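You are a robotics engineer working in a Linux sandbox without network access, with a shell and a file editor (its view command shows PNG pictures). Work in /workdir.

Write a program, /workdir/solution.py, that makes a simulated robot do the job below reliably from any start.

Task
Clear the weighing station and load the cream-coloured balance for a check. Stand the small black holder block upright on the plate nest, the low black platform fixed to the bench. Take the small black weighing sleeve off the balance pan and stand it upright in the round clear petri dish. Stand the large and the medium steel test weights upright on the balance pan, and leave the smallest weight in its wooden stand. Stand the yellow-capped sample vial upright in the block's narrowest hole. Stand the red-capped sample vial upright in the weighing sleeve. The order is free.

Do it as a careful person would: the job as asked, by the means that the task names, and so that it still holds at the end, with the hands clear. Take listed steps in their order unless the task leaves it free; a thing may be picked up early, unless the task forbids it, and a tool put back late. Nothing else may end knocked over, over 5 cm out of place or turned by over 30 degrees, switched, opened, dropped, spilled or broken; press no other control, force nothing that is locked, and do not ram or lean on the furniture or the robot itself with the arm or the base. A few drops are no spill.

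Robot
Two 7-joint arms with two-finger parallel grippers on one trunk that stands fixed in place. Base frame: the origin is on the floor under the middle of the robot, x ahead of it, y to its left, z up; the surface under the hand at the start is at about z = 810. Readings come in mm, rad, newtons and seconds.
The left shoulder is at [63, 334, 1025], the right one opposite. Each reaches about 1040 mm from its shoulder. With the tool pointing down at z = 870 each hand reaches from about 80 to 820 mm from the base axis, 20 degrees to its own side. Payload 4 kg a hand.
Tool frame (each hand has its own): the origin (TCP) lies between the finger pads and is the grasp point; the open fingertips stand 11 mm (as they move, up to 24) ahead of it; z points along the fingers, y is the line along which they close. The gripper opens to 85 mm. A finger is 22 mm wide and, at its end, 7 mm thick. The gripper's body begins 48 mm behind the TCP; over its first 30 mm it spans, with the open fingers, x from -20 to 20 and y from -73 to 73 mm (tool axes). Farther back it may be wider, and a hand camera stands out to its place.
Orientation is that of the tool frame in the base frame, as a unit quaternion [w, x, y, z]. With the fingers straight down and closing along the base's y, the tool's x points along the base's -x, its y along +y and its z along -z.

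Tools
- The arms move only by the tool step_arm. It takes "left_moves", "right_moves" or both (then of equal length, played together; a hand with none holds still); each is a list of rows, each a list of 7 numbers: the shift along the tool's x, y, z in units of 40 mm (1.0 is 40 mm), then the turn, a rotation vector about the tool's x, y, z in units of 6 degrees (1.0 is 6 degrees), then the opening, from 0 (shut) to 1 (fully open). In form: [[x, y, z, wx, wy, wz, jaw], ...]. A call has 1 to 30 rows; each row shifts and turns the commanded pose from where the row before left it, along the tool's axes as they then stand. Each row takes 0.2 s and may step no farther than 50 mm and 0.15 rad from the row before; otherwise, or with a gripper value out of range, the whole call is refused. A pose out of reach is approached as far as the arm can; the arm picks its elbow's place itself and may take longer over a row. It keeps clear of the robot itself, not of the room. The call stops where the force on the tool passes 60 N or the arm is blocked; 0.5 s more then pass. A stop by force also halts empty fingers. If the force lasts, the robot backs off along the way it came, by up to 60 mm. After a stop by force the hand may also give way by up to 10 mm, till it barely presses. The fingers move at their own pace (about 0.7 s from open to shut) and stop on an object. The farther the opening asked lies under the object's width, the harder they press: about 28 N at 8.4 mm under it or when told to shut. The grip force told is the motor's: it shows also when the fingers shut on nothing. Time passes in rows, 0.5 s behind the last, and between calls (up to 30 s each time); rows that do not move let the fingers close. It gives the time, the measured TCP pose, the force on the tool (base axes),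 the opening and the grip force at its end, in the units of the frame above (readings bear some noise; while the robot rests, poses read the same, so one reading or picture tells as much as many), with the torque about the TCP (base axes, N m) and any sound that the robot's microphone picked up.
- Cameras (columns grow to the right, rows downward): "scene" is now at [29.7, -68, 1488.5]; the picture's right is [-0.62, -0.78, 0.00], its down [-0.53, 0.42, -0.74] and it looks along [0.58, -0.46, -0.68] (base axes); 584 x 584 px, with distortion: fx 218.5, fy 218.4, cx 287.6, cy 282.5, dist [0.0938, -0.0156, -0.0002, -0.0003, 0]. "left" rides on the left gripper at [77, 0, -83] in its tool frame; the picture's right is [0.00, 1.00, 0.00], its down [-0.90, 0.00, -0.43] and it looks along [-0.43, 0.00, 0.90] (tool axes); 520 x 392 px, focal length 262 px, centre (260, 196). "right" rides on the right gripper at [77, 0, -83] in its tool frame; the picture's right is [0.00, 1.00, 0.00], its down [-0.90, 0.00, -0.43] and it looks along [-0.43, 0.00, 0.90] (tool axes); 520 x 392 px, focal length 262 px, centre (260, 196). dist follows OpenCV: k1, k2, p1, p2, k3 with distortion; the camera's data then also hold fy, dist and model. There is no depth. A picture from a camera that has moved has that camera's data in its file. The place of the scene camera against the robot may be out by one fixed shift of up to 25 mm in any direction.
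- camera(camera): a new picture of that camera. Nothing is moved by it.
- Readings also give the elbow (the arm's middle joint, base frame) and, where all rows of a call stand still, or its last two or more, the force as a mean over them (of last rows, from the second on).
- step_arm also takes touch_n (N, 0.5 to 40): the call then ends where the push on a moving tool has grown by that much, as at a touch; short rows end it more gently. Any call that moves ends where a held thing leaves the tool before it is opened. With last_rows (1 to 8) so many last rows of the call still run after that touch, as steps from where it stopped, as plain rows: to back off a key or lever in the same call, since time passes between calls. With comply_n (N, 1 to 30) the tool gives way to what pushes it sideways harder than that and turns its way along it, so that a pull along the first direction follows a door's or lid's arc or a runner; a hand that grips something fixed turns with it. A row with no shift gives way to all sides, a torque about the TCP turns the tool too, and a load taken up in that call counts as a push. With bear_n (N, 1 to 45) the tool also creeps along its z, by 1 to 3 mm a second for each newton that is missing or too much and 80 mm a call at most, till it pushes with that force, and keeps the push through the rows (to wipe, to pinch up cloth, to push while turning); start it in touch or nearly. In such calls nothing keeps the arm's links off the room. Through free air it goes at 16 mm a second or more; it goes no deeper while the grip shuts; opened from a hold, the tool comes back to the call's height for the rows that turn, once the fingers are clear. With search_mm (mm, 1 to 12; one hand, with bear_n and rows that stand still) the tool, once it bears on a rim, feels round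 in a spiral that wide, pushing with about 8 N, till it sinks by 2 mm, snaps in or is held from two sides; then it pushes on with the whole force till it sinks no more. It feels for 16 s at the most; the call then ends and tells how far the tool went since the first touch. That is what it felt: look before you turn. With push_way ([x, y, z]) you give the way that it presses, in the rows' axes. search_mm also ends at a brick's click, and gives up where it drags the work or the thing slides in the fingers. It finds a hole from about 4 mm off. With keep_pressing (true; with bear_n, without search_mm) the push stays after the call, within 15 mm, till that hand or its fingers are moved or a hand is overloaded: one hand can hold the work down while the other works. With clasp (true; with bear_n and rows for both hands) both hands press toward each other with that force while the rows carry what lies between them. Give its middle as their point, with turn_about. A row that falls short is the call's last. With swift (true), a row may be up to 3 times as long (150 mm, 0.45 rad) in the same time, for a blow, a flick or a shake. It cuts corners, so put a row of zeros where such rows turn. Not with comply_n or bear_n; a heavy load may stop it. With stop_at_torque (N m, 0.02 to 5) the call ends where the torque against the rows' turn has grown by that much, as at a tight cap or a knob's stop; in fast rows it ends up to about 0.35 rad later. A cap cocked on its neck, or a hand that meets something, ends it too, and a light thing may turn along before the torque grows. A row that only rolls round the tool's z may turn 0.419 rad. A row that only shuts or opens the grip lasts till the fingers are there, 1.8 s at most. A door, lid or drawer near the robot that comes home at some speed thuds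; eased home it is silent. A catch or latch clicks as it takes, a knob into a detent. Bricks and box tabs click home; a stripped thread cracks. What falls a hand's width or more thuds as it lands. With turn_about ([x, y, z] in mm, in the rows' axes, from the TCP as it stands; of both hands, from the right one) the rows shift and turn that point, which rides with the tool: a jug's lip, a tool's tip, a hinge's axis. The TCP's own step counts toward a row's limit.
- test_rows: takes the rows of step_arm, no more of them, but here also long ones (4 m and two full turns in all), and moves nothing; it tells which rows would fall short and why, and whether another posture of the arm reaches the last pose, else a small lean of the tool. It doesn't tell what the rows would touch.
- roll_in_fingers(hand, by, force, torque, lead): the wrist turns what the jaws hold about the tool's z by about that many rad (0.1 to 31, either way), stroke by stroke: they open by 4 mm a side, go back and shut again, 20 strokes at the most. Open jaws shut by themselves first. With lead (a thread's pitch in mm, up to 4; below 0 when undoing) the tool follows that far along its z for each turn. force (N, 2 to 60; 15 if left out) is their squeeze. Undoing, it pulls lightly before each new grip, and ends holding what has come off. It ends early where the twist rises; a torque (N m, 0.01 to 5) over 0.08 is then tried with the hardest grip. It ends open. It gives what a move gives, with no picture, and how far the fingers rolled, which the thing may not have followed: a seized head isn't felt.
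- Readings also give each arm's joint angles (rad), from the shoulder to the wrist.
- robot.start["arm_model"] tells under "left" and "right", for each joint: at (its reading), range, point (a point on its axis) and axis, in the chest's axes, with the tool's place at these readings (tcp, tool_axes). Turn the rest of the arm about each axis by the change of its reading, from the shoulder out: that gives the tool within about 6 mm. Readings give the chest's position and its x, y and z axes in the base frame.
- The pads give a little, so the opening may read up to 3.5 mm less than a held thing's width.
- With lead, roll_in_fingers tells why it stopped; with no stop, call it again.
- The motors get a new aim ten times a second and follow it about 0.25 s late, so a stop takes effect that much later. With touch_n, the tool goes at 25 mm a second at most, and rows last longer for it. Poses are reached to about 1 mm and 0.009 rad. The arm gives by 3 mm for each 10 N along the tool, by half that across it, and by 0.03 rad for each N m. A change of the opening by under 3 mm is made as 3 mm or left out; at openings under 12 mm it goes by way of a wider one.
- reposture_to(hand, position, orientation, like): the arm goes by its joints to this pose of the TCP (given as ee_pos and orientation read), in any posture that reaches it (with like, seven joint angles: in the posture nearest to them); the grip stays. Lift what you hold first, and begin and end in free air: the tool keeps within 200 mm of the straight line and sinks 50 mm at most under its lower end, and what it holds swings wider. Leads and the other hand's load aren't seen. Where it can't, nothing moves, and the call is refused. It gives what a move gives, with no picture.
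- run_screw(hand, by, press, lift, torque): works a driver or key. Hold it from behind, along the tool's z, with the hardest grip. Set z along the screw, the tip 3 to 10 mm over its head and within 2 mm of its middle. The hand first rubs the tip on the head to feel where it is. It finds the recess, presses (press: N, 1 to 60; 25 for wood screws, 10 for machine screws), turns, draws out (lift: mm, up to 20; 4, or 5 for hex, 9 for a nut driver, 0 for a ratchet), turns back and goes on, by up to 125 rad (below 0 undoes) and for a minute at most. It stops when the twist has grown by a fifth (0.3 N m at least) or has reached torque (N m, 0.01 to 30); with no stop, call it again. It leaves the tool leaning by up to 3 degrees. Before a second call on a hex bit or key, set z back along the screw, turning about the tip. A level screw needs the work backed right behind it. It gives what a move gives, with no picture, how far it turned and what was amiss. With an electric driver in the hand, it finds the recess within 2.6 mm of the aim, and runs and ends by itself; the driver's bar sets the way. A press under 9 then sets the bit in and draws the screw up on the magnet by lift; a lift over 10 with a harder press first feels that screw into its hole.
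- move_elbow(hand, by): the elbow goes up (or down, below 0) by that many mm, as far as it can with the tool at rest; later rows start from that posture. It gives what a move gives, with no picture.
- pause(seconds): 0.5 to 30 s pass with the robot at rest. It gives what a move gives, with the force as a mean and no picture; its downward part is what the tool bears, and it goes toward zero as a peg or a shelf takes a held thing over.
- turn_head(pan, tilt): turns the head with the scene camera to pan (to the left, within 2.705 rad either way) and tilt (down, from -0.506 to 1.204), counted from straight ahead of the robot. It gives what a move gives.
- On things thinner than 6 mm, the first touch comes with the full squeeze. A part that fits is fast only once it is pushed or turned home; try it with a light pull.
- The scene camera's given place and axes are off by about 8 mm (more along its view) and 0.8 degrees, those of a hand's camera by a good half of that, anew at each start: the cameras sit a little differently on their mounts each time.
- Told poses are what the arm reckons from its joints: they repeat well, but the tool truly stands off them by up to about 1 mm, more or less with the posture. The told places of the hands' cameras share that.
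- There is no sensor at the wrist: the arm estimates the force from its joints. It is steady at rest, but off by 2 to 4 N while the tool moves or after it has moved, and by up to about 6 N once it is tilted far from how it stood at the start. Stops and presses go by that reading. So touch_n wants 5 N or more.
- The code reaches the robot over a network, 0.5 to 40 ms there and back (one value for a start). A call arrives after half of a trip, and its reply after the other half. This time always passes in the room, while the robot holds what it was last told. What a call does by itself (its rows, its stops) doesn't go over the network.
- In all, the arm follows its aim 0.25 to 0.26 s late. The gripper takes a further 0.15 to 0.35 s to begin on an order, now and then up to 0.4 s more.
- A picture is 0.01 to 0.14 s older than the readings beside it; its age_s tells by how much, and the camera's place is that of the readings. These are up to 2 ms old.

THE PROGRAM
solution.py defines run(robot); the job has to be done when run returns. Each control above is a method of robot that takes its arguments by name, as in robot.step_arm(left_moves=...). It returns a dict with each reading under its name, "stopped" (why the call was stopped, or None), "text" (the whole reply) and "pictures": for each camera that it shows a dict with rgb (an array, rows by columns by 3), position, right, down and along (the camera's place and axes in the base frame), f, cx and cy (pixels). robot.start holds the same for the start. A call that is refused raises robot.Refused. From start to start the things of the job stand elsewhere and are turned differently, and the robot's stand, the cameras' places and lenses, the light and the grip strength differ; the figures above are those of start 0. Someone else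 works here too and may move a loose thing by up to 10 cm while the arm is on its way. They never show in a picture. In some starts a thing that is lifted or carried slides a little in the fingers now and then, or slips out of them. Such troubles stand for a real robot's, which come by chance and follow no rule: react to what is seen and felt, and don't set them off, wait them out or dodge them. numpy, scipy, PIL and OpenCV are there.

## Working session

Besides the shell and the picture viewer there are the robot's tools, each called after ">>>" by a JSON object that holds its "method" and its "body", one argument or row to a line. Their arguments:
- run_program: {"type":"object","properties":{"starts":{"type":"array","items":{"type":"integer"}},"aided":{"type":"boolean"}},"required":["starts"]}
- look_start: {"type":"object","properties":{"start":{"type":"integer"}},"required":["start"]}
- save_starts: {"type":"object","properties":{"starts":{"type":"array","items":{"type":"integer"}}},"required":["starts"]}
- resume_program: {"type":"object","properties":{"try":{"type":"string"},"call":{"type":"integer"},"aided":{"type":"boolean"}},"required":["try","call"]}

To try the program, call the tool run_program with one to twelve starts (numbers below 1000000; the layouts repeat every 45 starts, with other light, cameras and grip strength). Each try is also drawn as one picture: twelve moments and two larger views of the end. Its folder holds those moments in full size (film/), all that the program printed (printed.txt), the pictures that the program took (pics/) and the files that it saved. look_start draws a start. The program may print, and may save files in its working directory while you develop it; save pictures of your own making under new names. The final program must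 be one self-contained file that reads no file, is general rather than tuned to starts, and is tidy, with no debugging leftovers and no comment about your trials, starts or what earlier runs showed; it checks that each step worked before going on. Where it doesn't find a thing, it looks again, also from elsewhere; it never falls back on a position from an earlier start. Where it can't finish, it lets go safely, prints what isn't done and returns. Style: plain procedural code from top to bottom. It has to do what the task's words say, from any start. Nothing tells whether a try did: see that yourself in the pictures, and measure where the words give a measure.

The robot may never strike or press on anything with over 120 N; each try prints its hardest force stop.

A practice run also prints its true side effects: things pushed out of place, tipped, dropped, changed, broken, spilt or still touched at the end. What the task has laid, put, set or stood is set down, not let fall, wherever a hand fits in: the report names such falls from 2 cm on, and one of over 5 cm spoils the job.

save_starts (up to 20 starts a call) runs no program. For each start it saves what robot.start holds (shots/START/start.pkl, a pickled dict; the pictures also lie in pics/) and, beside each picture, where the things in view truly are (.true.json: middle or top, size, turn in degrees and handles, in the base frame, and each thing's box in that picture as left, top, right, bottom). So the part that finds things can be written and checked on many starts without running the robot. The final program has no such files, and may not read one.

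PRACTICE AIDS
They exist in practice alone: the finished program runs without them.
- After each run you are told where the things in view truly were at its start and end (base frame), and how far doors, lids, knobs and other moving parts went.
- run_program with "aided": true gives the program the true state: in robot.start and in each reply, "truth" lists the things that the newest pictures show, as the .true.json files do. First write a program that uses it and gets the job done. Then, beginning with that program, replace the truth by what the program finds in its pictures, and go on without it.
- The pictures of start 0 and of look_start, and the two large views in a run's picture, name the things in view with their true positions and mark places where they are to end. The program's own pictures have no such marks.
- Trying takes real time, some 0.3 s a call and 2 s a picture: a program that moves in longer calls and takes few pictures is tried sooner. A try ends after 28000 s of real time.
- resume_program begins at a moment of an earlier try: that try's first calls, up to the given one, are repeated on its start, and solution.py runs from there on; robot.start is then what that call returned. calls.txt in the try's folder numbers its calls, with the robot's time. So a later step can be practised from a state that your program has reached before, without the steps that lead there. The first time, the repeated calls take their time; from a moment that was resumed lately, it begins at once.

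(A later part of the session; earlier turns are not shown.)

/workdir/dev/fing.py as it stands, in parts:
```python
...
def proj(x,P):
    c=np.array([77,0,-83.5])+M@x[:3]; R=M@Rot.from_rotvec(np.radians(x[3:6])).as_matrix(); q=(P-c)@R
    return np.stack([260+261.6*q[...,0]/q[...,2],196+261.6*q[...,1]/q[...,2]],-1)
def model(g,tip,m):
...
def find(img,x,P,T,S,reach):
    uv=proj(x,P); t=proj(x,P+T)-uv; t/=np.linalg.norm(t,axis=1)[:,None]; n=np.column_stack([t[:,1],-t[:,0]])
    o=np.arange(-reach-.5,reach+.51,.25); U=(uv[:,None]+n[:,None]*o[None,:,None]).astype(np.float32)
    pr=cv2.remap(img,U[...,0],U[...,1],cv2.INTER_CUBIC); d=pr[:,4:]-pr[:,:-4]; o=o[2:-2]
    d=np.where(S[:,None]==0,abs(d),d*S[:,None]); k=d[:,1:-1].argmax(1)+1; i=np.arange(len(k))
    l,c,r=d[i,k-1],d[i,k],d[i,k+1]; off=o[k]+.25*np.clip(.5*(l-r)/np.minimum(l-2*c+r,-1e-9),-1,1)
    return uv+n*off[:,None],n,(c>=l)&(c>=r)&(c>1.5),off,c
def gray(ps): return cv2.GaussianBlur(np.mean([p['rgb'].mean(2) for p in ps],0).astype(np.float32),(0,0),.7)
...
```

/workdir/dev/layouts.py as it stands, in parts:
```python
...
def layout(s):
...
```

```bash
cd /workdir; cat > /tmp/f2.py <<'E'
import sys; sys.path.insert(0,'/workdir/dev')
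from fing import *
def coarse(img,g,tip,m):
    P,T,S,ID=model(g,tip,m); x=np.zeros(6); uv=proj(x,P); t=proj(x,P+T)-uv; t/=np.linalg.norm(t,axis=1)[:,None]; n=np.column_stack([t[:,1],-t[:,0]])
    b=cv2.GaussianBlur(np.log(img+10),(0,0),1.3); gx=cv2.Sobel(b,cv2.CV_32F,1,0)/8; gy=cv2.Sobel(b,cv2.CV_32F,0,1)/8
    r=np.arange(-12,12.1,1.); G=np.stack(np.meshgrid(r,r,r),-1).reshape(-1,3)
    U=proj(x,P[None]-(G@M.T)[:,None]).astype(np.float32)
    d=(cv2.remap(gx,U[...,0],U[...,1],1)*n[:,0]+cv2.remap(gy,U[...,0],U[...,1],1)*n[:,1])*S
    sc=np.tanh(d/.04).mean(1); return np.r_[G[sc.argmax()],0,0,0],sc.max()
def fit(img,x,g,tip,m,prior=.02):
    P,T,S,ID=model(g,tip,m)
    for reach in (3,2,1.5):
        f,n,ok,off,c=find(img,x,P,T,S,reach); w=ok*np.minimum(c/15,1)
        x=least_squares(lambda x:np.r_[w*((proj(x,P)-f)*n).sum(1),x[3:]*prior],x,loss='cauchy',f_scale=.3).x
    r=((f-proj(x,P))*n).sum(1)*np.where(np.arange(len(P))>=len(P)//2,1,-1)
    return x,[np.median(r[(ID==i)&ok]) if ((ID==i)&ok).any() else np.nan for i in range(6)],(f,n,w)
if __name__=='__main__':
  m=np.array([1.2,6.5,3.5,37.5,0,11,0]); D=[]
  for s in list(range(47))+[90]:
    st=pickle.load(open(f'shots/{s}/start.pkl','rb'))
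    for h in ('left','right'):
        img=gray([st['pictures'][h]]); x,sc=coarse(img,85.2,11,m); D.append([s,h,img,x,sc])
  print(np.sort([d[4] for d in D])[:10])
  for it in range(3):
    X=[];Rr=[];F=[]
    for d in D:
        d[3],r,f=fit(d[2],d[3],85.2,11,m); X.append(d[3]); Rr.append(r); F.append(f)
    X=np.array(X); print('mean',X.mean(0),'sd',X.std(0),'res',np.nanmean(Rr,0),np.nanstd(Rr,0)); print(' left',X[::2].mean(0),'right',X[1::2].mean(0),'start0 right',X[1])
    def res(v):
        P=model(85.2,11,np.r_[v[:5],11,v[5]])[0]
        return np.concatenate([w*((proj(x+v[6:],P)-f)*n).sum(1) for x,(f,n,w) in zip(X,F)]+[30*(X.mean(0)+v[6:])[3:]/.3,3*(X.mean(0)+v[6:])[:3]/3])
    v=least_squares(res,np.r_[m[:5],m[6],np.zeros(6)],loss='cauchy',f_scale=.3).x; m=np.r_[v[:5],11,v[5]]; print('m',m,v[6:])
    for d in D: d[3]=d[3]+v[6:]
  L=pickle.load(open('runs/006_start0/log.pkl','rb'));B=pickle.load(open('runs/005_start0/log.pkl','rb'))
  for ps in (L[7:],L[7:10],L[10:13],L[13:16],B[11:16],B[19:20]): print(fit(gray(ps),X[1],85.2,11,m)[:2])
E
python3 /tmp/f2.py 2>&1 | sed 's/np.float64//g' | cut -c1-220
```

```text
[0.63 0.64 0.64 0.68 0.68 0.69 0.69 0.69 0.69 0.7 ]
mean [ 0.42  0.36  1.59 -0.14  0.1  -0.05] sd [2.85 2.51 5.   0.31 0.31 0.27] res [ 0.19 -0.12 -0.01  0.   -0.06 -0.03] [0.14 0.05 0.31 0.07 0.09 0.12]
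 left [ 0.43  0.54  1.73 -0.22  0.17 -0.07] right [ 0.42  0.19  1.45 -0.06  0.04 -0.04] start0 right [-2.47 -4.62 -1.78 -0.22  0.18  0.37]
m [ 1.29  6.46  2.82 36.82 -0.02 11.   -0.66] [ 0.02 -0.24  0.58  0.04 -0.01  0.  ]
mean [ 0.47  0.16  2.15 -0.08  0.09 -0.03] sd [2.81 2.52 5.01 0.3  0.29 0.27] res [-0.    0.   -0.   -0.   -0.01 -0.03] [0.11 0.07 0.25 0.04 0.1  0.13]
 left [ 0.56  0.39  2.25 -0.12  0.12 -0.03] right [ 0.39 -0.06  2.04 -0.03  0.05 -0.04] start0 right [-2.45 -4.95 -1.2  -0.24  0.18  0.37]
m [ 1.3   6.46  2.65 36.65 -0.02 11.   -0.84] [ 0.01 -0.07  0.16  0.   -0.    0.  ]
mean [ 0.46  0.13  2.27 -0.06  0.09 -0.04] sd [2.82 2.51 5.03 0.3  0.3  0.27] res [-0.01  0.01  0.02 -0.   -0.01 -0.02] [0.11 0.07 0.23 0.04 0.1  0.12]
 left [ 0.53  0.36  2.35 -0.11  0.13 -0.04] right [ 0.38 -0.1   2.19 -0.01  0.06 -0.04] start0 right [-2.57 -4.98 -1.05 -0.21  0.23  0.35]
m [ 1.3   6.46  2.51 36.52 -0.02 11.   -0.98] [ 0.   -0.04  0.11  0.01 -0.    0.  ]
(array([-2.86, -5.36, -0.79, -0.42,  0.32,  0.24]), [(-0.15800010812259557), (0.015877864520439374), (0.18044468625840993), (-0.03102473217811311), (0.07310053506603101), (0.21526674719210967)])
(array([-2.84, -5.32, -0.84, -0.39,  0.3 ,  0.24]), [(-0.1400049484710374), (0.02892797593113381), (0.13399535461136736), (-0.03572477731929514), (0.02856862704667385), (0.11241936931456481)])
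(array([-2.87, -5.54, -0.73, -0.53,  0.31,  0.23]), [(-0.14394648495289675), (0.0364773092042952), (0.16632701050949125), (-0.04235813391849775), (0.09098034343693187), (0.21667265744771194)])
(array([-2.81, -5.47, -0.77, -0.48,  0.31,  0.27]), [(-0.14983852350872082), (0.03786763871636531), (0.21923484538801352), (-0.011650915305248154), (-0.0032936497078527942), (0.2343673226246466)])
(array([-2.76, -5.05, -0.79, -0.23,  0.28,  0.27]), [(-0.10036172591275425), (0.04278458750482325), (0.08262100621303413), (0.02048332292087611), (-0.004724508300300157), (0.15400800244484053)])
(array([-2.77, -4.8 , -0.95, -0.07,  0.31,  0.31]), [(-0.07457352569962546), (-0.012937217001319822), (0.14134716381130455), (8.396483663624527e-05), (0.1112044026242277), (0.11155631281878717)])
```

```bash
cd /workdir; ls; ls dev runs; cat dev/base.py; cat solution.py
```

```text
dev
pics
runs
shots
solution.py
start0
dev:
ba.py
base.py
fing.py
layouts.py
mont.py
rect.py

runs:
004_start0
005_start0
006_start0
import numpy as np, cv2, pickle, time, os
from scipy.spatial.transform import Rotation as Rot

def quat_R(q): return Rot.from_quat([q[1],q[2],q[3],q[0]]).as_matrix()
def tool_R(heading, tilt, roll=0.0):
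    """camera stands toward `heading` (deg); tool leans by tilt (deg) toward the camera's side"""
    h=np.radians(heading); t=np.radians(tilt)
    d=np.array([np.cos(h),np.sin(h),0]); up=np.array([0,0,1.])
    z=np.sin(t)*d-np.cos(t)*up; x=np.cos(t)*d+np.sin(t)*up
    return np.column_stack([x,np.cross(z,x),z])@Rot.from_rotvec([0,0,np.radians(roll)]).as_matrix()
class Dev:
    def __init__(s,robot):
        s.r=robot; s.last=robot.start; s.jaw={'left':1.,'right':1.}; s.log=[]
        s.cmd={h:s.pose(h) for h in ('left','right')}
    def pose(s,h): return np.array(s.last[h+'_ee_pos']),quat_R(s.last[h+'_orientation'])
    def move(s,h,p,R,jaw=None,step=45,turn=0.14,via=None,**kw):
        p0,R0=s.cmd[h]; p=np.array(p,float)
        if jaw is not None: s.jaw[h]=jaw
        w=Rot.from_matrix(R0.T@R).as_rotvec()
        n=int(max(1,np.ceil(np.linalg.norm(p-p0)/step),np.ceil(np.linalg.norm(w)/turn)))
        rows=[]; Rc=R0
        for i in range(n):
            rows.append([*(Rc.T@(p-p0)/n/40),*(w/n/np.radians(6)),s.jaw[h]]); Rc=Rc@Rot.from_rotvec(w/n).as_matrix()
        rows=[[float(v) for v in r] for r in rows]
        for i in range(0,n,30):
            t=time.time(); s.last=s.r.step_arm(**{h+'_moves':rows[i:i+30]},**kw); dt=time.time()-t
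            if s.last['stopped']: break
        pm,Rm=s.pose(h); err=np.linalg.norm(pm-p)
        print('move',h,np.round(p),'err',np.round(pm-p,1),np.round(Rot.from_matrix(R.T@Rm).as_rotvec(),3),'t',s.last['time'],'real %.1f'%dt,s.last['stopped'],'q',s.last[h+'_joint angles'],'elbow',s.last[h+'_elbow'],list(s.last.get('pictures',{})))
        s.cmd[h]=(p,R) if err<4 and not s.last['stopped'] else (pm,Rm)
        return s.last
    def snap(s,c,tag=''):
        t=time.time(); r=s.r.camera(camera=c); dt=time.time()-t
        d=dict(r['pictures'][c]); d['tag']=tag; d['cam']=c; d['truth']=r.get('truth')
        d['read']={k:v for k,v in s.last.items() if k not in('pictures','truth','arm_model')}
        s.log.append(d); print('snap',len(s.log)-1,c,tag,'real %.1f'%dt)
        return r
    def save(s,name='log.pkl'): pickle.dump(s.log,open(name,'wb'))
import numpy as np, cv2, pickle, time, os
from scipy.spatial.transform import Rotation as Rot

def quat_R(q): return Rot.from_quat([q[1],q[2],q[3],q[0]]).as_matrix()
def tool_R(heading, tilt, roll=0.0):
    """camera stands toward `heading` (deg); tool leans by tilt (deg) toward the camera's side"""
    h=np.radians(heading); t=np.radians(tilt)
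    d=np.array([np.cos(h),np.sin(h),0]); up=np.array([0,0,1.])
    z=np.sin(t)*d-np.cos(t)*up; x=np.cos(t)*d+np.sin(t)*up
    return np.column_stack([x,np.cross(z,x),z])@Rot.from_rotvec([0,0,np.radians(roll)]).as_matrix()
class Dev:
    def __init__(s,robot):
        s.r=robot; s.last=robot.start; s.jaw={'left':1.,'right':1.}; s.log=[]
        s.cmd={h:s.pose(h) for h in ('left','right')}
    def pose(s,h): return np.array(s.last[h+'_ee_pos']),quat_R(s.last[h+'_orientation'])
    def move(s,h,p,R,jaw=None,step=45,turn=0.14,via=None,**kw):
        p0,R0=s.cmd[h]; p=np.array(p,float)
        if jaw is not None: s.jaw[h]=jaw
        w=Rot.from_matrix(R0.T@R).as_rotvec()
        n=int(max(1,np.ceil(np.linalg.norm(p-p0)/step),np.ceil(np.linalg.norm(w)/turn)))
        rows=[]; Rc=R0
        for i in range(n):
            rows.append([*(Rc.T@(p-p0)/n/40),*(w/n/np.radians(6)),s.jaw[h]]); Rc=Rc@Rot.from_rotvec(w/n).as_matrix()
        rows=[[float(v) for v in r] for r in rows]
        for i in range(0,n,30):
            t=time.time(); s.last=s.r.step_arm(**{h+'_moves':rows[i:i+30]},**kw); dt=time.time()-t
            if s.last['stopped']: break
        pm,Rm=s.pose(h); err=np.linalg.norm(pm-p)
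        print('move',h,np.round(p),'err',np.round(pm-p,1),np.round(Rot.from_matrix(R.T@Rm).as_rotvec(),3),'t',s.last['time'],'real %.1f'%dt,s.last['stopped'],'q',s.last[h+'_joint angles'],'elbow',s.last[h+'_elbow'],list(s.last.get('pictures',{})))
        s.cmd[h]=(p,R) if err<4 and not s.last['stopped'] else (pm,Rm)
        return s.last
    def snap(s,c,tag=''):
        t=time.time(); r=s.r.camera(camera=c); dt=time.time()-t
        d=dict(r['pictures'][c]); d['tag']=tag; d['cam']=c; d['truth']=r.get('truth')
        d['read']={k:v for k,v in s.last.items() if k not in('pictures','truth','arm_model')}
        s.log.append(d); print('snap',len(s.log)-1,c,tag,'real %.1f'%dt)
        return r
    def save(s,name='log.pkl'): pickle.dump(s.log,open(name,'wb'))

def run(robot):
    d=Dev(robot); h='right'
    def look(p,R,tag,jaw=None):
        d.move(h,p,R,jaw); d.last=robot.pause(seconds=0.5); d.snap(h,tag)
    d.move('left',[450,0,1200],tool_R(180,0)); d.move('left',[400,300,1100],tool_R(180,0))
    d.move('left',[400,300,1100],tool_R(90,0));d.move('left',[400,300,1100],tool_R(0,0))
    d.move(h,[400,-450,1200],tool_R(270,0))
    R=tool_R(270,-65)
    for hd,j in [(0,1),(90,1),(90,.45),(90,.17),(0,.17),(-90,.17)]:
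        d.move('left',[400,300,1100],tool_R(hd,0),j); look([400,30,1230],R,'hand')
    d.snap('scene')
    d.move(h,[400,-450,1200],tool_R(270,0)); d.move(h,[400,-450,1150],tool_R(360,20))
    for p,hd,t in [([300,-450,1100],360,30),([300,-250,1100],360,30),([480,-180,1100],380,30),([500,-350,1050],360,30),([480,-380,1000],400,60),([450,-500,1050],310,60),([600,-550,1000],340,70),([700,-600,1100],340,45),([600,-850,1100],320,35),([400,-850,1100],300,30),([200,-750,1100],290,30),([420,-720,1020],310,30),([600,-720,1000],300,0),([350,-650,1100],320,25),([300,-200,1150],400,60),([550,-100,1200],400,50)]:
        look(p,tool_R(hd,t),'fix',1)
    d.save()
```

```bash
cd /workdir; cat dev/fing.py; cat /tmp/f2.py; cat dev/rect.py; cat dev/mont.py; cat dev/layouts.py
```

```text
import sys; sys.path.insert(0,'/workdir/dev')
import pickle,numpy as np,cv2
from scipy.spatial.transform import Rotation as Rot
from scipy.optimize import least_squares
np.set_printoptions(suppress=True,linewidth=200,precision=2)
a=np.radians(25.5); M=np.array([[0,1,0],[-np.cos(a),0,-np.sin(a)],[-np.sin(a),0,np.cos(a)]]).T
def proj(x,P):
    c=np.array([77,0,-83.5])+M@x[:3]; R=M@Rot.from_rotvec(np.radians(x[3:6])).as_matrix(); q=(P-c)@R
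    return np.stack([260+261.6*q[...,0]/q[...,2],196+261.6*q[...,1]/q[...,2]],-1)
def model(g,tip,m):
    a,b,c0,c1,e,xs,t2=m; A=[];B=[];S=[];ID=[]
    for s in (-1,1):
        def seg(p,q,n,sign,i):
            t=np.linspace(0,1,n)[:,None]; p=np.array(p)*[1,s,1]; q=np.array(q)*[1,s,1]
            A.append(p+(q-p)*t); B.append(np.tile(q-p,(n,1))/np.linalg.norm(q-p)); S.extend([sign*s]*n); ID.extend([i]*n)
        h=g/2
        seg((xs,h+a,tip-6),(xs,h+a,tip-35),16,1,0)
        seg((xs,h+b,tip-8),(xs,h+b,tip-35),16,-1,1)
        seg((xs,h+2.3,tip-c0),(xs,h+5.5,tip-c0),5,0,2)
        seg((xs,h+2.3,tip-c1),(xs,h+5.5,tip-c1),5,1,3)
        seg((-xs,h+e,tip-6),(-xs,h+e,tip-33),12,-1,4)
        seg((6,h+e,tip-t2),(-6,h+e,tip-t2),6,-1,5)
    return np.vstack(A),np.vstack(B),np.array(S),np.array(ID)
def find(img,x,P,T,S,reach):
    uv=proj(x,P); t=proj(x,P+T)-uv; t/=np.linalg.norm(t,axis=1)[:,None]; n=np.column_stack([t[:,1],-t[:,0]])
    o=np.arange(-reach-.5,reach+.51,.25); U=(uv[:,None]+n[:,None]*o[None,:,None]).astype(np.float32)
    pr=cv2.remap(img,U[...,0],U[...,1],cv2.INTER_CUBIC); d=pr[:,4:]-pr[:,:-4]; o=o[2:-2]
    d=np.where(S[:,None]==0,abs(d),d*S[:,None]); k=d[:,1:-1].argmax(1)+1; i=np.arange(len(k))
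    l,c,r=d[i,k-1],d[i,k],d[i,k+1]; off=o[k]+.25*np.clip(.5*(l-r)/np.minimum(l-2*c+r,-1e-9),-1,1)
    return uv+n*off[:,None],n,(c>=l)&(c>=r)&(c>1.5),off,c
def gray(ps): return cv2.GaussianBlur(np.mean([p['rgb'].mean(2) for p in ps],0).astype(np.float32),(0,0),.7)
if __name__=='__main__':
    B=pickle.load(open('runs/005_start0/log.pkl','rb'));L=pickle.load(open('runs/006_start0/log.pkl','rb'))
    x=np.array([-2.33,-4.83,-3.19,-0.14,0.335,0.328]); m=np.array([1.2,6.5,3.5,38.5,0,11,0])
    for name,ps,g,tip in [('open',L[7:],85.2,11),('open',B[19:20],85.2,11),('open',B[11:16],85.2,11),('51',[B[20]],51.1,20.5),('43',B[1:3],43.2,22),('34',B[3:6],34.1,23),('25',[B[21]],25.2,23.5),('14',B[6:10],14.4,24)]:
        P,T,S,ID=model(g,tip,m); f,n,ok,off,c=find(gray(ps),x,P,T,S,3.5); h=len(P)//2
        print(name,[np.round([np.median(off[(ID==i)&ok&((np.arange(2*h)>=h)==s)]) for i in range(6)],2) for s in (0,1)],[int(np.median(c[ID==i])) for i in range(6)])
import sys; sys.path.insert(0,'/workdir/dev')
from fing import *
def coarse(img,g,tip,m):
    P,T,S,ID=model(g,tip,m); x=np.zeros(6); uv=proj(x,P); t=proj(x,P+T)-uv; t/=np.linalg.norm(t,axis=1)[:,None]; n=np.column_stack([t[:,1],-t[:,0]])
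    b=cv2.GaussianBlur(np.log(img+10),(0,0),1.3); gx=cv2.Sobel(b,cv2.CV_32F,1,0)/8; gy=cv2.Sobel(b,cv2.CV_32F,0,1)/8
    r=np.arange(-12,12.1,1.); G=np.stack(np.meshgrid(r,r,r),-1).reshape(-1,3)
    U=proj(x,P[None]-(G@M.T)[:,None]).astype(np.float32)
    d=(cv2.remap(gx,U[...,0],U[...,1],1)*n[:,0]+cv2.remap(gy,U[...,0],U[...,1],1)*n[:,1])*S
    sc=np.tanh(d/.04).mean(1); return np.r_[G[sc.argmax()],0,0,0],sc.max()
def fit(img,x,g,tip,m,prior=.02):
    P,T,S,ID=model(g,tip,m)
    for reach in (3,2,1.5):
        f,n,ok,off,c=find(img,x,P,T,S,reach); w=ok*np.minimum(c/15,1)
        x=least_squares(lambda x:np.r_[w*((proj(x,P)-f)*n).sum(1),x[3:]*prior],x,loss='cauchy',f_scale=.3).x
    r=((f-proj(x,P))*n).sum(1)*np.where(np.arange(len(P))>=len(P)//2,1,-1)
    return x,[np.median(r[(ID==i)&ok]) if ((ID==i)&ok).any() else np.nan for i in range(6)],(f,n,w)
if __name__=='__main__':
  m=np.array([1.2,6.5,3.5,37.5,0,11,0]); D=[]
  for s in list(range(47))+[90]:
    st=pickle.load(open(f'shots/{s}/start.pkl','rb'))
    for h in ('left','right'):
        img=gray([st['pictures'][h]]); x,sc=coarse(img,85.2,11,m); D.append([s,h,img,x,sc])
  print(np.sort([d[4] for d in D])[:10])
  for it in range(3):
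    X=[];Rr=[];F=[]
    for d in D:
        d[3],r,f=fit(d[2],d[3],85.2,11,m); X.append(d[3]); Rr.append(r); F.append(f)
    X=np.array(X); print('mean',X.mean(0),'sd',X.std(0),'res',np.nanmean(Rr,0),np.nanstd(Rr,0)); print(' left',X[::2].mean(0),'right',X[1::2].mean(0),'start0 right',X[1])
    def res(v):
        P=model(85.2,11,np.r_[v[:5],11,v[5]])[0]
        return np.concatenate([w*((proj(x+v[6:],P)-f)*n).sum(1) for x,(f,n,w) in zip(X,F)]+[30*(X.mean(0)+v[6:])[3:]/.3,3*(X.mean(0)+v[6:])[:3]/3])
    v=least_squares(res,np.r_[m[:5],m[6],np.zeros(6)],loss='cauchy',f_scale=.3).x; m=np.r_[v[:5],11,v[5]]; print('m',m,v[6:])
    for d in D: d[3]=d[3]+v[6:]
  L=pickle.load(open('runs/006_start0/log.pkl','rb'));B=pickle.load(open('runs/005_start0/log.pkl','rb'))
  for ps in (L[7:],L[7:10],L[10:13],L[13:16],B[11:16],B[19:20]): print(fit(gray(ps),X[1],85.2,11,m)[:2])
import numpy as np,cv2,pickle,sys
sys.path.insert(0,'/workdir/dev')
from ba import fix
from mont import mont
def proj(p,x,P):
    c,R=fix(p,x); q=(P-c)@R
    return np.stack([p['cx']+p['f']*q[...,0]/q[...,2],p['cy']+p['f']*q[...,1]/q[...,2]],-1)
def rect(p,x,axis,val,ur,vr,s=2,grid=20,g=0.75,org=(0,0,0)):
    u=np.arange(ur[0],ur[1],1/s); v=np.arange(vr[1],vr[0],-1/s); U,V=np.meshgrid(u,v); W=np.full_like(U,val)
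    P=np.stack({'x':[W,U,V],'y':[U,W,V],'z':[U,V,W]}[axis],-1)+org
    uv=proj(p,x,P).astype(np.float32)
    im=cv2.remap((255*(p['rgb']/255.)**g).astype(np.uint8),uv[...,0],uv[...,1],cv2.INTER_CUBIC); o=im.copy()
    for a in range(-2000,2000,grid):
        if ur[0]<a<ur[1]: X=int((a-ur[0])*s); cv2.line(o,(X,0),(X,9999),(0,255,255)); 
        if vr[0]<a<vr[1]: Y=int((vr[1]-a)*s); cv2.line(o,(0,Y),(9999,Y),(0,255,255))
    im=cv2.addWeighted(im,.78,o,.22,0)
    for a in range(-2000,2000,grid*2):
        if ur[0]<a<ur[1]: X=int((a-ur[0])*s); cv2.putText(im,str(a),(X-12,im.shape[0]-4),0,.38,(255,0,0))
        if vr[0]<a<vr[1]: Y=int((vr[1]-a)*s); cv2.putText(im,str(a),(0,Y+4),0,.38,(255,0,0))
    return im
import sys,pickle,numpy as np,cv2
def mont(ims,cols,out,scale=1,labels=None):
    h=max(i.shape[0] for i in ims); w=max(i.shape[1] for i in ims)
    rows=-(-len(ims)//cols); W=np.zeros((rows*h,cols*w,3),np.uint8)
    for k,i in enumerate(ims):
        y,x=k//cols*h,k%cols*w; W[y:y+i.shape[0],x:x+i.shape[1]]=i
        if labels: cv2.putText(W,str(labels[k]),(x+3,y+14),0,0.5,(0,255,0),1)
    if scale!=1: W=cv2.resize(W,None,fx=scale,fy=scale,interpolation=cv2.INTER_CUBIC if scale>1 else cv2.INTER_AREA)
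    cv2.imwrite(out,W[:,:,::-1])
if __name__=='__main__':
    L=pickle.load(open(sys.argv[1],'rb')); idx=eval(sys.argv[2]); g=float(sys.argv[5]) if len(sys.argv)>5 else 1
    mont([(255*(L[i]['rgb']/255.)**g).astype(np.uint8) for i in idx],int(sys.argv[3]),'/tmp/m.png',float(sys.argv[4]),list(idx))
import json,pickle,numpy as np
def layout(s):
    T={}
    for c in ['scene','right','left']:
        for t in json.load(open(f'/workdir/shots/{s}/pics/000_{c}.true.json'))['things']:
            p=tuple(t.get('centre',t.get('top')))
            T[(t['name'],p)]=t
    L={}
    short={'vial holder block':'block','plate nest':'nest','weighing pan':'pan','weighing sleeve':'sleeve','petri dish':'dish','hundred gram test weight':'w100','fifty gram test weight':'w50'}
    n=[t for k,t in T.items() if k[0]=='plate nest'][0]
    a=np.radians(n['yaw']); R=np.array([[np.cos(a),np.sin(a)],[-np.sin(a),np.cos(a)]]); o=np.array(n['top'][:2])
    vs=[]
    for (name,p),t in T.items():
        if name in short: L[short[name]]=(np.array(p),t['yaw'])
        if name=='sample vial': vs.append(np.array(p))
    vs.sort(key=lambda p:(R@(p[:2]-o))[1]-0.8*(R@(p[:2]-o))[0])
    if len(vs)==2: L['yellow']=(vs[0],0); L['red']=(vs[1],0)
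    elif len(vs)==1: L['red']=(vs[0],0)
    return L
```

```bash
cd /workdir; cat > /tmp/l.py <<'E'
import sys; sys.path.insert(0,'/workdir/dev')
from layouts import *
for s in range(45):
    L=layout(s); n=L['nest']; a=np.radians(n[1]); R=np.array([[np.cos(a),np.sin(a)],[-np.sin(a),np.cos(a)]]); o=n[0][:2]
    print(s,'yaw',n[1],'rob',np.round(R@(-o)).astype(int),' '.join(f"{k}{np.round(R@(L[k][0][:2]-o)).astype(int).tolist()}" if k in L else k+'?' for k in ['block','dish','yellow','red','w100','w50']), int(L['block'][1]-n[1]) if 'block' in L else '')
E
python3 /tmp/l.py; cat shots/0/pics/000_scene.true.json | head -c 1500
```

```text
0 yaw 0.0 rob [-447  716] block[398, 188] dish[225, -99] yellow[-39, -55] red[-131, 489] w100[-82, 485] w50[-28, 389] 140
1 yaw 45.0 rob [-396  716] block[234, 227] dish[133, -44] yellow[-11, -62] red[-66, 360] w100[-149, 371] w50[28, 356] -37
2 yaw 0.0 rob [-446  716] block[361, 334] dish[278, 136] yellow[261, -153] red[31, 552] w100[-50, 347] w50[-137, 337] 94
3 yaw 45.0 rob [-396  716] block[425, 240] dish[371, 88] yellow[194, -40] red[182, 336] w100[-46, 214] w50[-139, 462] 52
4 yaw 45.0 rob [-346  716] block[354, 154] dish[78, 86] yellow[-104, -6] red[-52, 565] w100[-110, 265] w50[-68, 387] -40
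5 yaw 45.0 rob [-397  766] block[325, 235] dish[245, 117] yellow[47, -145] red[-140, 417] w100[-35, 411] w50[45, 343] 18
6 yaw 90.0 rob [-447  765] block[298, 231] dish[311, 63] yellow[207, 2] red[-86, 347] w100[-98, 198] w50[-13, 321] -158
7 yaw 45.0 rob [-446  766] block[346, 257] dish[218, 134] yellow[110, 133] red[-139, 447] w100[8, 414] w50[-122, 240] 35
8 yaw 0.0 rob [-446  766] block[363, 148] dish[134, -3] yellow[251, 1] red[36, 345] w100[-97, 510] w50[-85, 564] -90
9 yaw 0.0 rob [-446  716] block[188, 351] dish[59, -94] yellow? red[-114, 267] w100[-110, 194] w50[60, 366] -158
10 yaw 45.0 rob [-346  765] block[59, 91] dish[350, 98] yellow[132, 150] red[-126, 242] w100[50, 408] w50[-101, 524] 27
11 yaw 0.0 rob [-396  716] block[221, 102] dish[311, -43] yellow[-109, -43] red[-83, 149] w100[-148, 497] w50[-52, 236] 177
12 yaw 45.0 rob [-397  766] block[335, 274] dish[214, 103] yellow[111, -70] red[222, 313] w100[-104, 456] w50[11, 313] -214
13 yaw 0.0 rob [-396  766] block[206, 98] dish? yellow[-108, -66] red[59, 409] w100[-115, 110] w50[-86, 537] 57
14 yaw 0.0 rob [-396  716] block[371, 345] dish[392, 129] yellow[220, -128] red[-43, 344] w100[-139, 233] w50[-120, 364] 84
15 yaw 45.0 rob [-447  716] block[383, 283] dish[234, 54] yellow[-84, 5] red[0, 406] w100[16, 322] w50[-89, 512] -15
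16 yaw 90.0 rob [-397  765] block[352, 255] dish[356, 4] yellow[-60, 157] red[-56, 433] w100[-146, 220] w50[62, 383] 78
17 yaw 0.0 rob [-346  716] block[38, 373] dish[383, 85] yellow[297, -77] red[-79, 385] w100[-105, 171] w50[-144, 471] 37
18 yaw 0.0 rob [-396  716] block[-32, 384] dish[270, -92] yellow? red[-135, 454] w100? w50[18, 303] -88
19 yaw 0.0 rob [-396  716] block[368, 291] dish[370, -11] yellow[-5, -165] red[-91, 448] w100[-159, 125] w50[-14, 427] 107
20 yaw 0.0 rob [-446  716] block[55, 123] dish[202, -92] yellow[216, -2] red[0, 401] w100[134, 222] w50[46, 416] -95
21 yaw 45.0 rob [-396  716] block[313, 158] dish[244, 53] yellow[278, -26] red[-130, 297] w100[-106, 539] w50[72, 421] -152
22 yaw 45.0 rob [-346  716] block[288, 252] dish[327, 142] yellow[315, 24] red[-86, 555] w100[-76, 363] w50[-98, 475] -130
23 yaw 0.0 rob [-346  716] block[336, 338] dish[350, -49] yellow[114, 68] red[58, 300] w100[-105, 177] w50[-105, 549] 79
24 yaw 0.0 rob [-396  716] block[50, 405] dish[155, 84] yellow[123, -212] red[56, 349] w100[-96, 222] w50[-140, 450] 107
25 yaw 0.0 rob [-346  716] block[374, 318] dish[95, -99] yellow[297, 159] red[5, 305] w100[-148, 227] w50[-63, 210] -65
26 yaw 0.0 rob [-346  716] block[338, 237] dish[357, 94] yellow[337, -51] red[-73, 387] w100[-112, 466] w50[-5, 413] -1
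27 yaw 45.0 rob [-396  716] block[312, 296] dish[233, 105] yellow[331, 65] red[-127, 153] w100[-93, 378] w50[-146, 402] 40
28 yaw 45.0 rob [-447  716] block[172, 177] dish[368, 123] yellow[238, 101] red[-121, 213] w100[-131, 527] w50[-122, 322] 58
29 yaw 45.0 rob [-146  865] block[337, 344] dish[148, -27] yellow[348, -65] red[-62, 228] w100[-132, 262] w50[-8, 441] 82
30 yaw 45.0 rob [-397  766] block[167, 93] dish[292, 159] yellow[71, -117] red[66, 338] w100[59, 383] w50[-93, 490] -14
31 yaw 45.0 rob [-396  716] block[311, 150] dish[115, 57] yellow[262, 13] red[-114, 364] w100[-103, 81] w50[-135, 313] -217
32 yaw 0.0 rob [-396  716] block[98, 65] dish[340, -44] yellow[231, -178] red[42, 334] w100[-100, 250] w50[-42, 203] 78
33 yaw 0.0 rob [-396  716] block[341, 323] dish[275, -99] yellow[128, -156] red[167, 367] w100[-39, 360] w50[-140, 242] 58
34 yaw 45.0 rob [-346  765] block[153, 267] dish[255, 83] yellow[223, -23] red[203, 326] w100[40, 333] w50[-54, 344] 132
35 yaw 45.0 rob [-346  716] block[375, 197] dish[240, 110] yellow[252, -81] red[175, 263] w100[-129, 430] w50[-146, 492] -30
36 yaw 0.0 rob [-396  716] block[219, 241] dish[208, -13] yellow[195, -234] red[-67, 212] w100[-105, 500] w50[50, 398] 63
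37 yaw 0.0 rob [-396  716] block[32, 399] dish[364, 154] yellow[138, -238] red[-78, 567] w100[20, 303] w50[-133, 215] 45
38 yaw 90.0 rob [-397  765] block[366, 154] dish[116, -100] yellow[215, -96] red[29, 384] w100[-146, 458] w50[-104, 215] -225
39 yaw 45.0 rob [-346  765] block[66, 71] dish[255, -54] yellow[263, -175] red[-71, 377] w100[-13, 411] w50[29, 367] -99
40 yaw 45.0 rob [-396  716] block[193, 255] dish[334, 144] yellow[-81, 43] red[-92, 201] w100[-147, 273] w50[-98, 500] -208
41 yaw 45.0 rob [-396  716] block[287, 362] dish[122, 14] yellow[-46, -95] red[-104, 561] w100[-130, 270] w50[133, 291] -97
42 yaw 45.0 rob [-396  716] block[193, 356] dish? yellow[322, -23] red[141, 494] w100[-77, 446] w50[-142, 477] 5
43 yaw 0.0 rob [-396  716] block[381, 249] dish[225, 70] yellow[232, -110] red[60, 572] w100? w50[-113, 379] -99
44 yaw 45.0 rob [-396  716] block[56, 412] dish[399, 147] yellow[-45, -93] red[-134, 334] w100[-74, 108] w50[-65, 209] -7
{"time_s": 0.0, "things": [{"name": "vial holder block", "centre": [845.0, -528.0, 836.0], "size": [46.0, 51.0, 53.0], "yaw": 140.0, "tilt": 0, "foot_top_z": [810.0, 863.0], "box": [255, 247, 267, 261]}, {"name": "plate nest", "top": [447.0, -716.0, 839.0], "size": [129.0, 87.0], "yaw": 0.0, "box": [339, 267, 366, 295]}, {"name": "weighing sleeve", "top": [742.0, -253.0, 871.0], "size": [16.0, 16.0], "yaw": 0.0, "box": [215, 277, 222, 285]}, {"name": "petri dish", "top": [672.0, -815.0, 814.0], "size": [61.0, 61.0], "yaw": 111.0}, {"name": "hundred gram test weight", "centre": [365.0, -231.0, 829.0], "size": [22.0, 22.0, 39.0], "yaw": -79.0, "tilt": 0, "foot_top_z": [810.0, 849.0], "box": [263, 351, 270, 362]}, {"name": "weighing pan", "top": [742.0, -253.0, 868.0], "size": [80.0, 64.0], "yaw": 0.0, "box": [207, 274, 231, 293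]}, {"name": "fifty gram test weight", "centre": [419.0, -327.0, 825.0], "size": [18.0, 18.0, 30.0], "yaw": -111.0, "tilt": 0, "foot_top_z": [810.0, 840.0], "box": [278, 326, 282, 334]}, {"name": "sample vial", "centre": [408.0, -771.0, 833.0], "size": [15.0, 15.0, 46.0], "yaw": -64.0, "tilt": 0, "foot_top_z": [810.0, 856.0], "box": [359, 275, 364, 280]}, {"name": "holder block narrow hole", "top": [846.0, -546.0, 835.0], "size": [16.0, 16.0], "yaw": 140.0}, {"name": "sample vial", "centre": [316.0, -227.0, 833.0], "size": [15.0, 15.0, 46.0], "yaw": 104.0, "tilt": 0, "foot_top_z": [810.0, 856.0], "box": [272, 362, 276, 374]}, {"name": "vial cap", "centre"
```

View /workdir/start0/pics/000_scene.png

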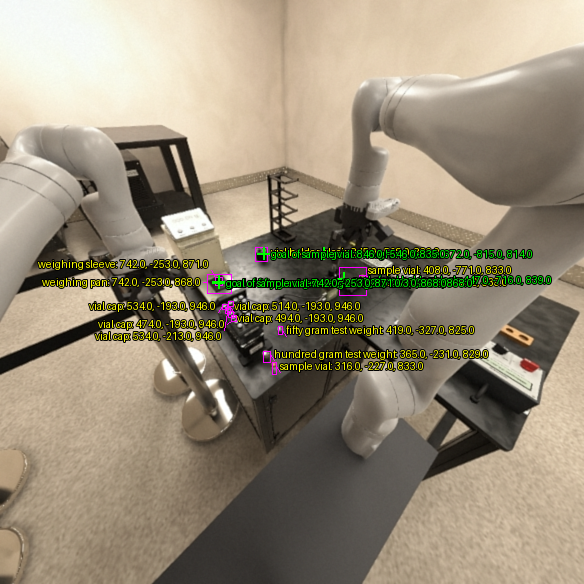

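```bash
cd /workdir; python3 - <<'E'
import pickle
for r in ['004','005','006']:
    L=pickle.load(open(f'runs/{r}_start0/log.pkl','rb'))
    print(r,[(i,p['tag'],p['cam'][0],[int(v) for v in p['position']]) for i,p in enumerate(L)])
E
python3 dev/mont.py runs/006_start0/log.pkl "[7,8,9,10,11,12,13,14,15]" 3 1 0.8
```

```text
004 [(0, '', 'r', [252, -501, 1212]), (1, 'survey', 'r', [372, -750, 1234]), (2, 'survey', 'r', [423, -500, 1263]), (3, 'survey', 'r', [372, -260, 1283]), (4, 'survey', 'r', [349, -261, 1252]), (5, 'survey', 'r', [492, -470, 1268]), (6, 'survey', 'r', [599, -577, 1233]), (7, 'survey', 'r', [622, -592, 1188]), (8, 'survey', 'r', [633, -588, 1198]), (9, 'survey', 'r', [694, -599, 1205]), (10, 'survey', 'r', [576, -700, 1184]), (11, 'survey', 'r', [526, -449, 1232]), (12, 'survey', 'r', [527, -249, 1232]), (13, 'survey', 'r', [644, -249, 1303]), (14, 'survey', 'r', [726, -252, 1309]), (15, '', 's', [29, -67, 1488])]
005 [(0, 'w50', 'r', [419, -404, 1083]), (1, 'w50', 'r', [419, -404, 983]), (2, 'w50', 'r', [419, -405, 943]), (3, 'w100', 'r', [273, -258, 1082]), (4, 'red', 'r', [243, -254, 983]), (5, 'red', 'r', [244, -253, 949]), (6, 'red grip', 'r', [244, -253, 949]), (7, 'red held', 'r', [243, -253, 983]), (8, 'held', 'r', [567, -426, 984]), (9, 'held down', 'r', [567, -427, 950]), (10, 'released', 'r', [567, -427, 950]), (11, 'side', 'r', [639, -435, 991]), (12, 'block', 'r', [879, -528, 1067]), (13, 'block', 'r', [869, -528, 1007]), (14, 'dish', 'r', [698, -837, 1057]), (15, 'dish', 'r', [698, -837, 967]), (16, 'pan', 'r', [623, -254, 1062]), (17, 'pan', 'r', [638, -254, 992]), (18, 'pan side', 'r', [644, -426, 985]), (19, 'fingers', 'r', [257, -87, 1203]), (20, 'fingers', 'r', [257, -87, 1203]), (21, 'fingers', 'r', [256, -87, 1203]), (22, 'fingers',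 'r', [256, -87, 1203])]
006 [(0, 'hand', 'r', [399, -78, 1195]), (1, 'hand', 'r', [399, -78, 1195]), (2, 'hand', 'r', [399, -78, 1195]), (3, 'hand', 'r', [399, -78, 1195]), (4, 'hand', 'r', [399, -78, 1195]), (5, 'hand', 'r', [399, -78, 1195]), (6, '', 's', [29, -68, 1488]), (7, 'fix', 'r', [325, -451, 1210]), (8, 'fix', 'r', [325, -250, 1210]), (9, 'fix', 'r', [503, -171, 1210]), (10, 'fix', 'r', [524, -349, 1160]), (11, 'fix', 'r', [454, -401, 1108]), (12, 'fix', 'r', [435, -434, 1130]), (13, 'fix', 'r', [550, -532, 1100]), (14, 'fix', 'r', [694, -598, 1214]), (15, 'fix', 'r', [611, -859, 1214]), (16, 'fix', 'r', [412, -870, 1213]), (17, 'fix', 'r', [209, -772, 1212]), (18, 'fix', 'r', [435, -739, 1132]), (19, 'fix', 'r', [637, -786, 1085]), (20, 'fix', 'r', [375, -671, 1209]), (21, 'fix', 'r', [273, -220, 1257]), (22, 'fix', 'r', [539, -108, 1312])]
```

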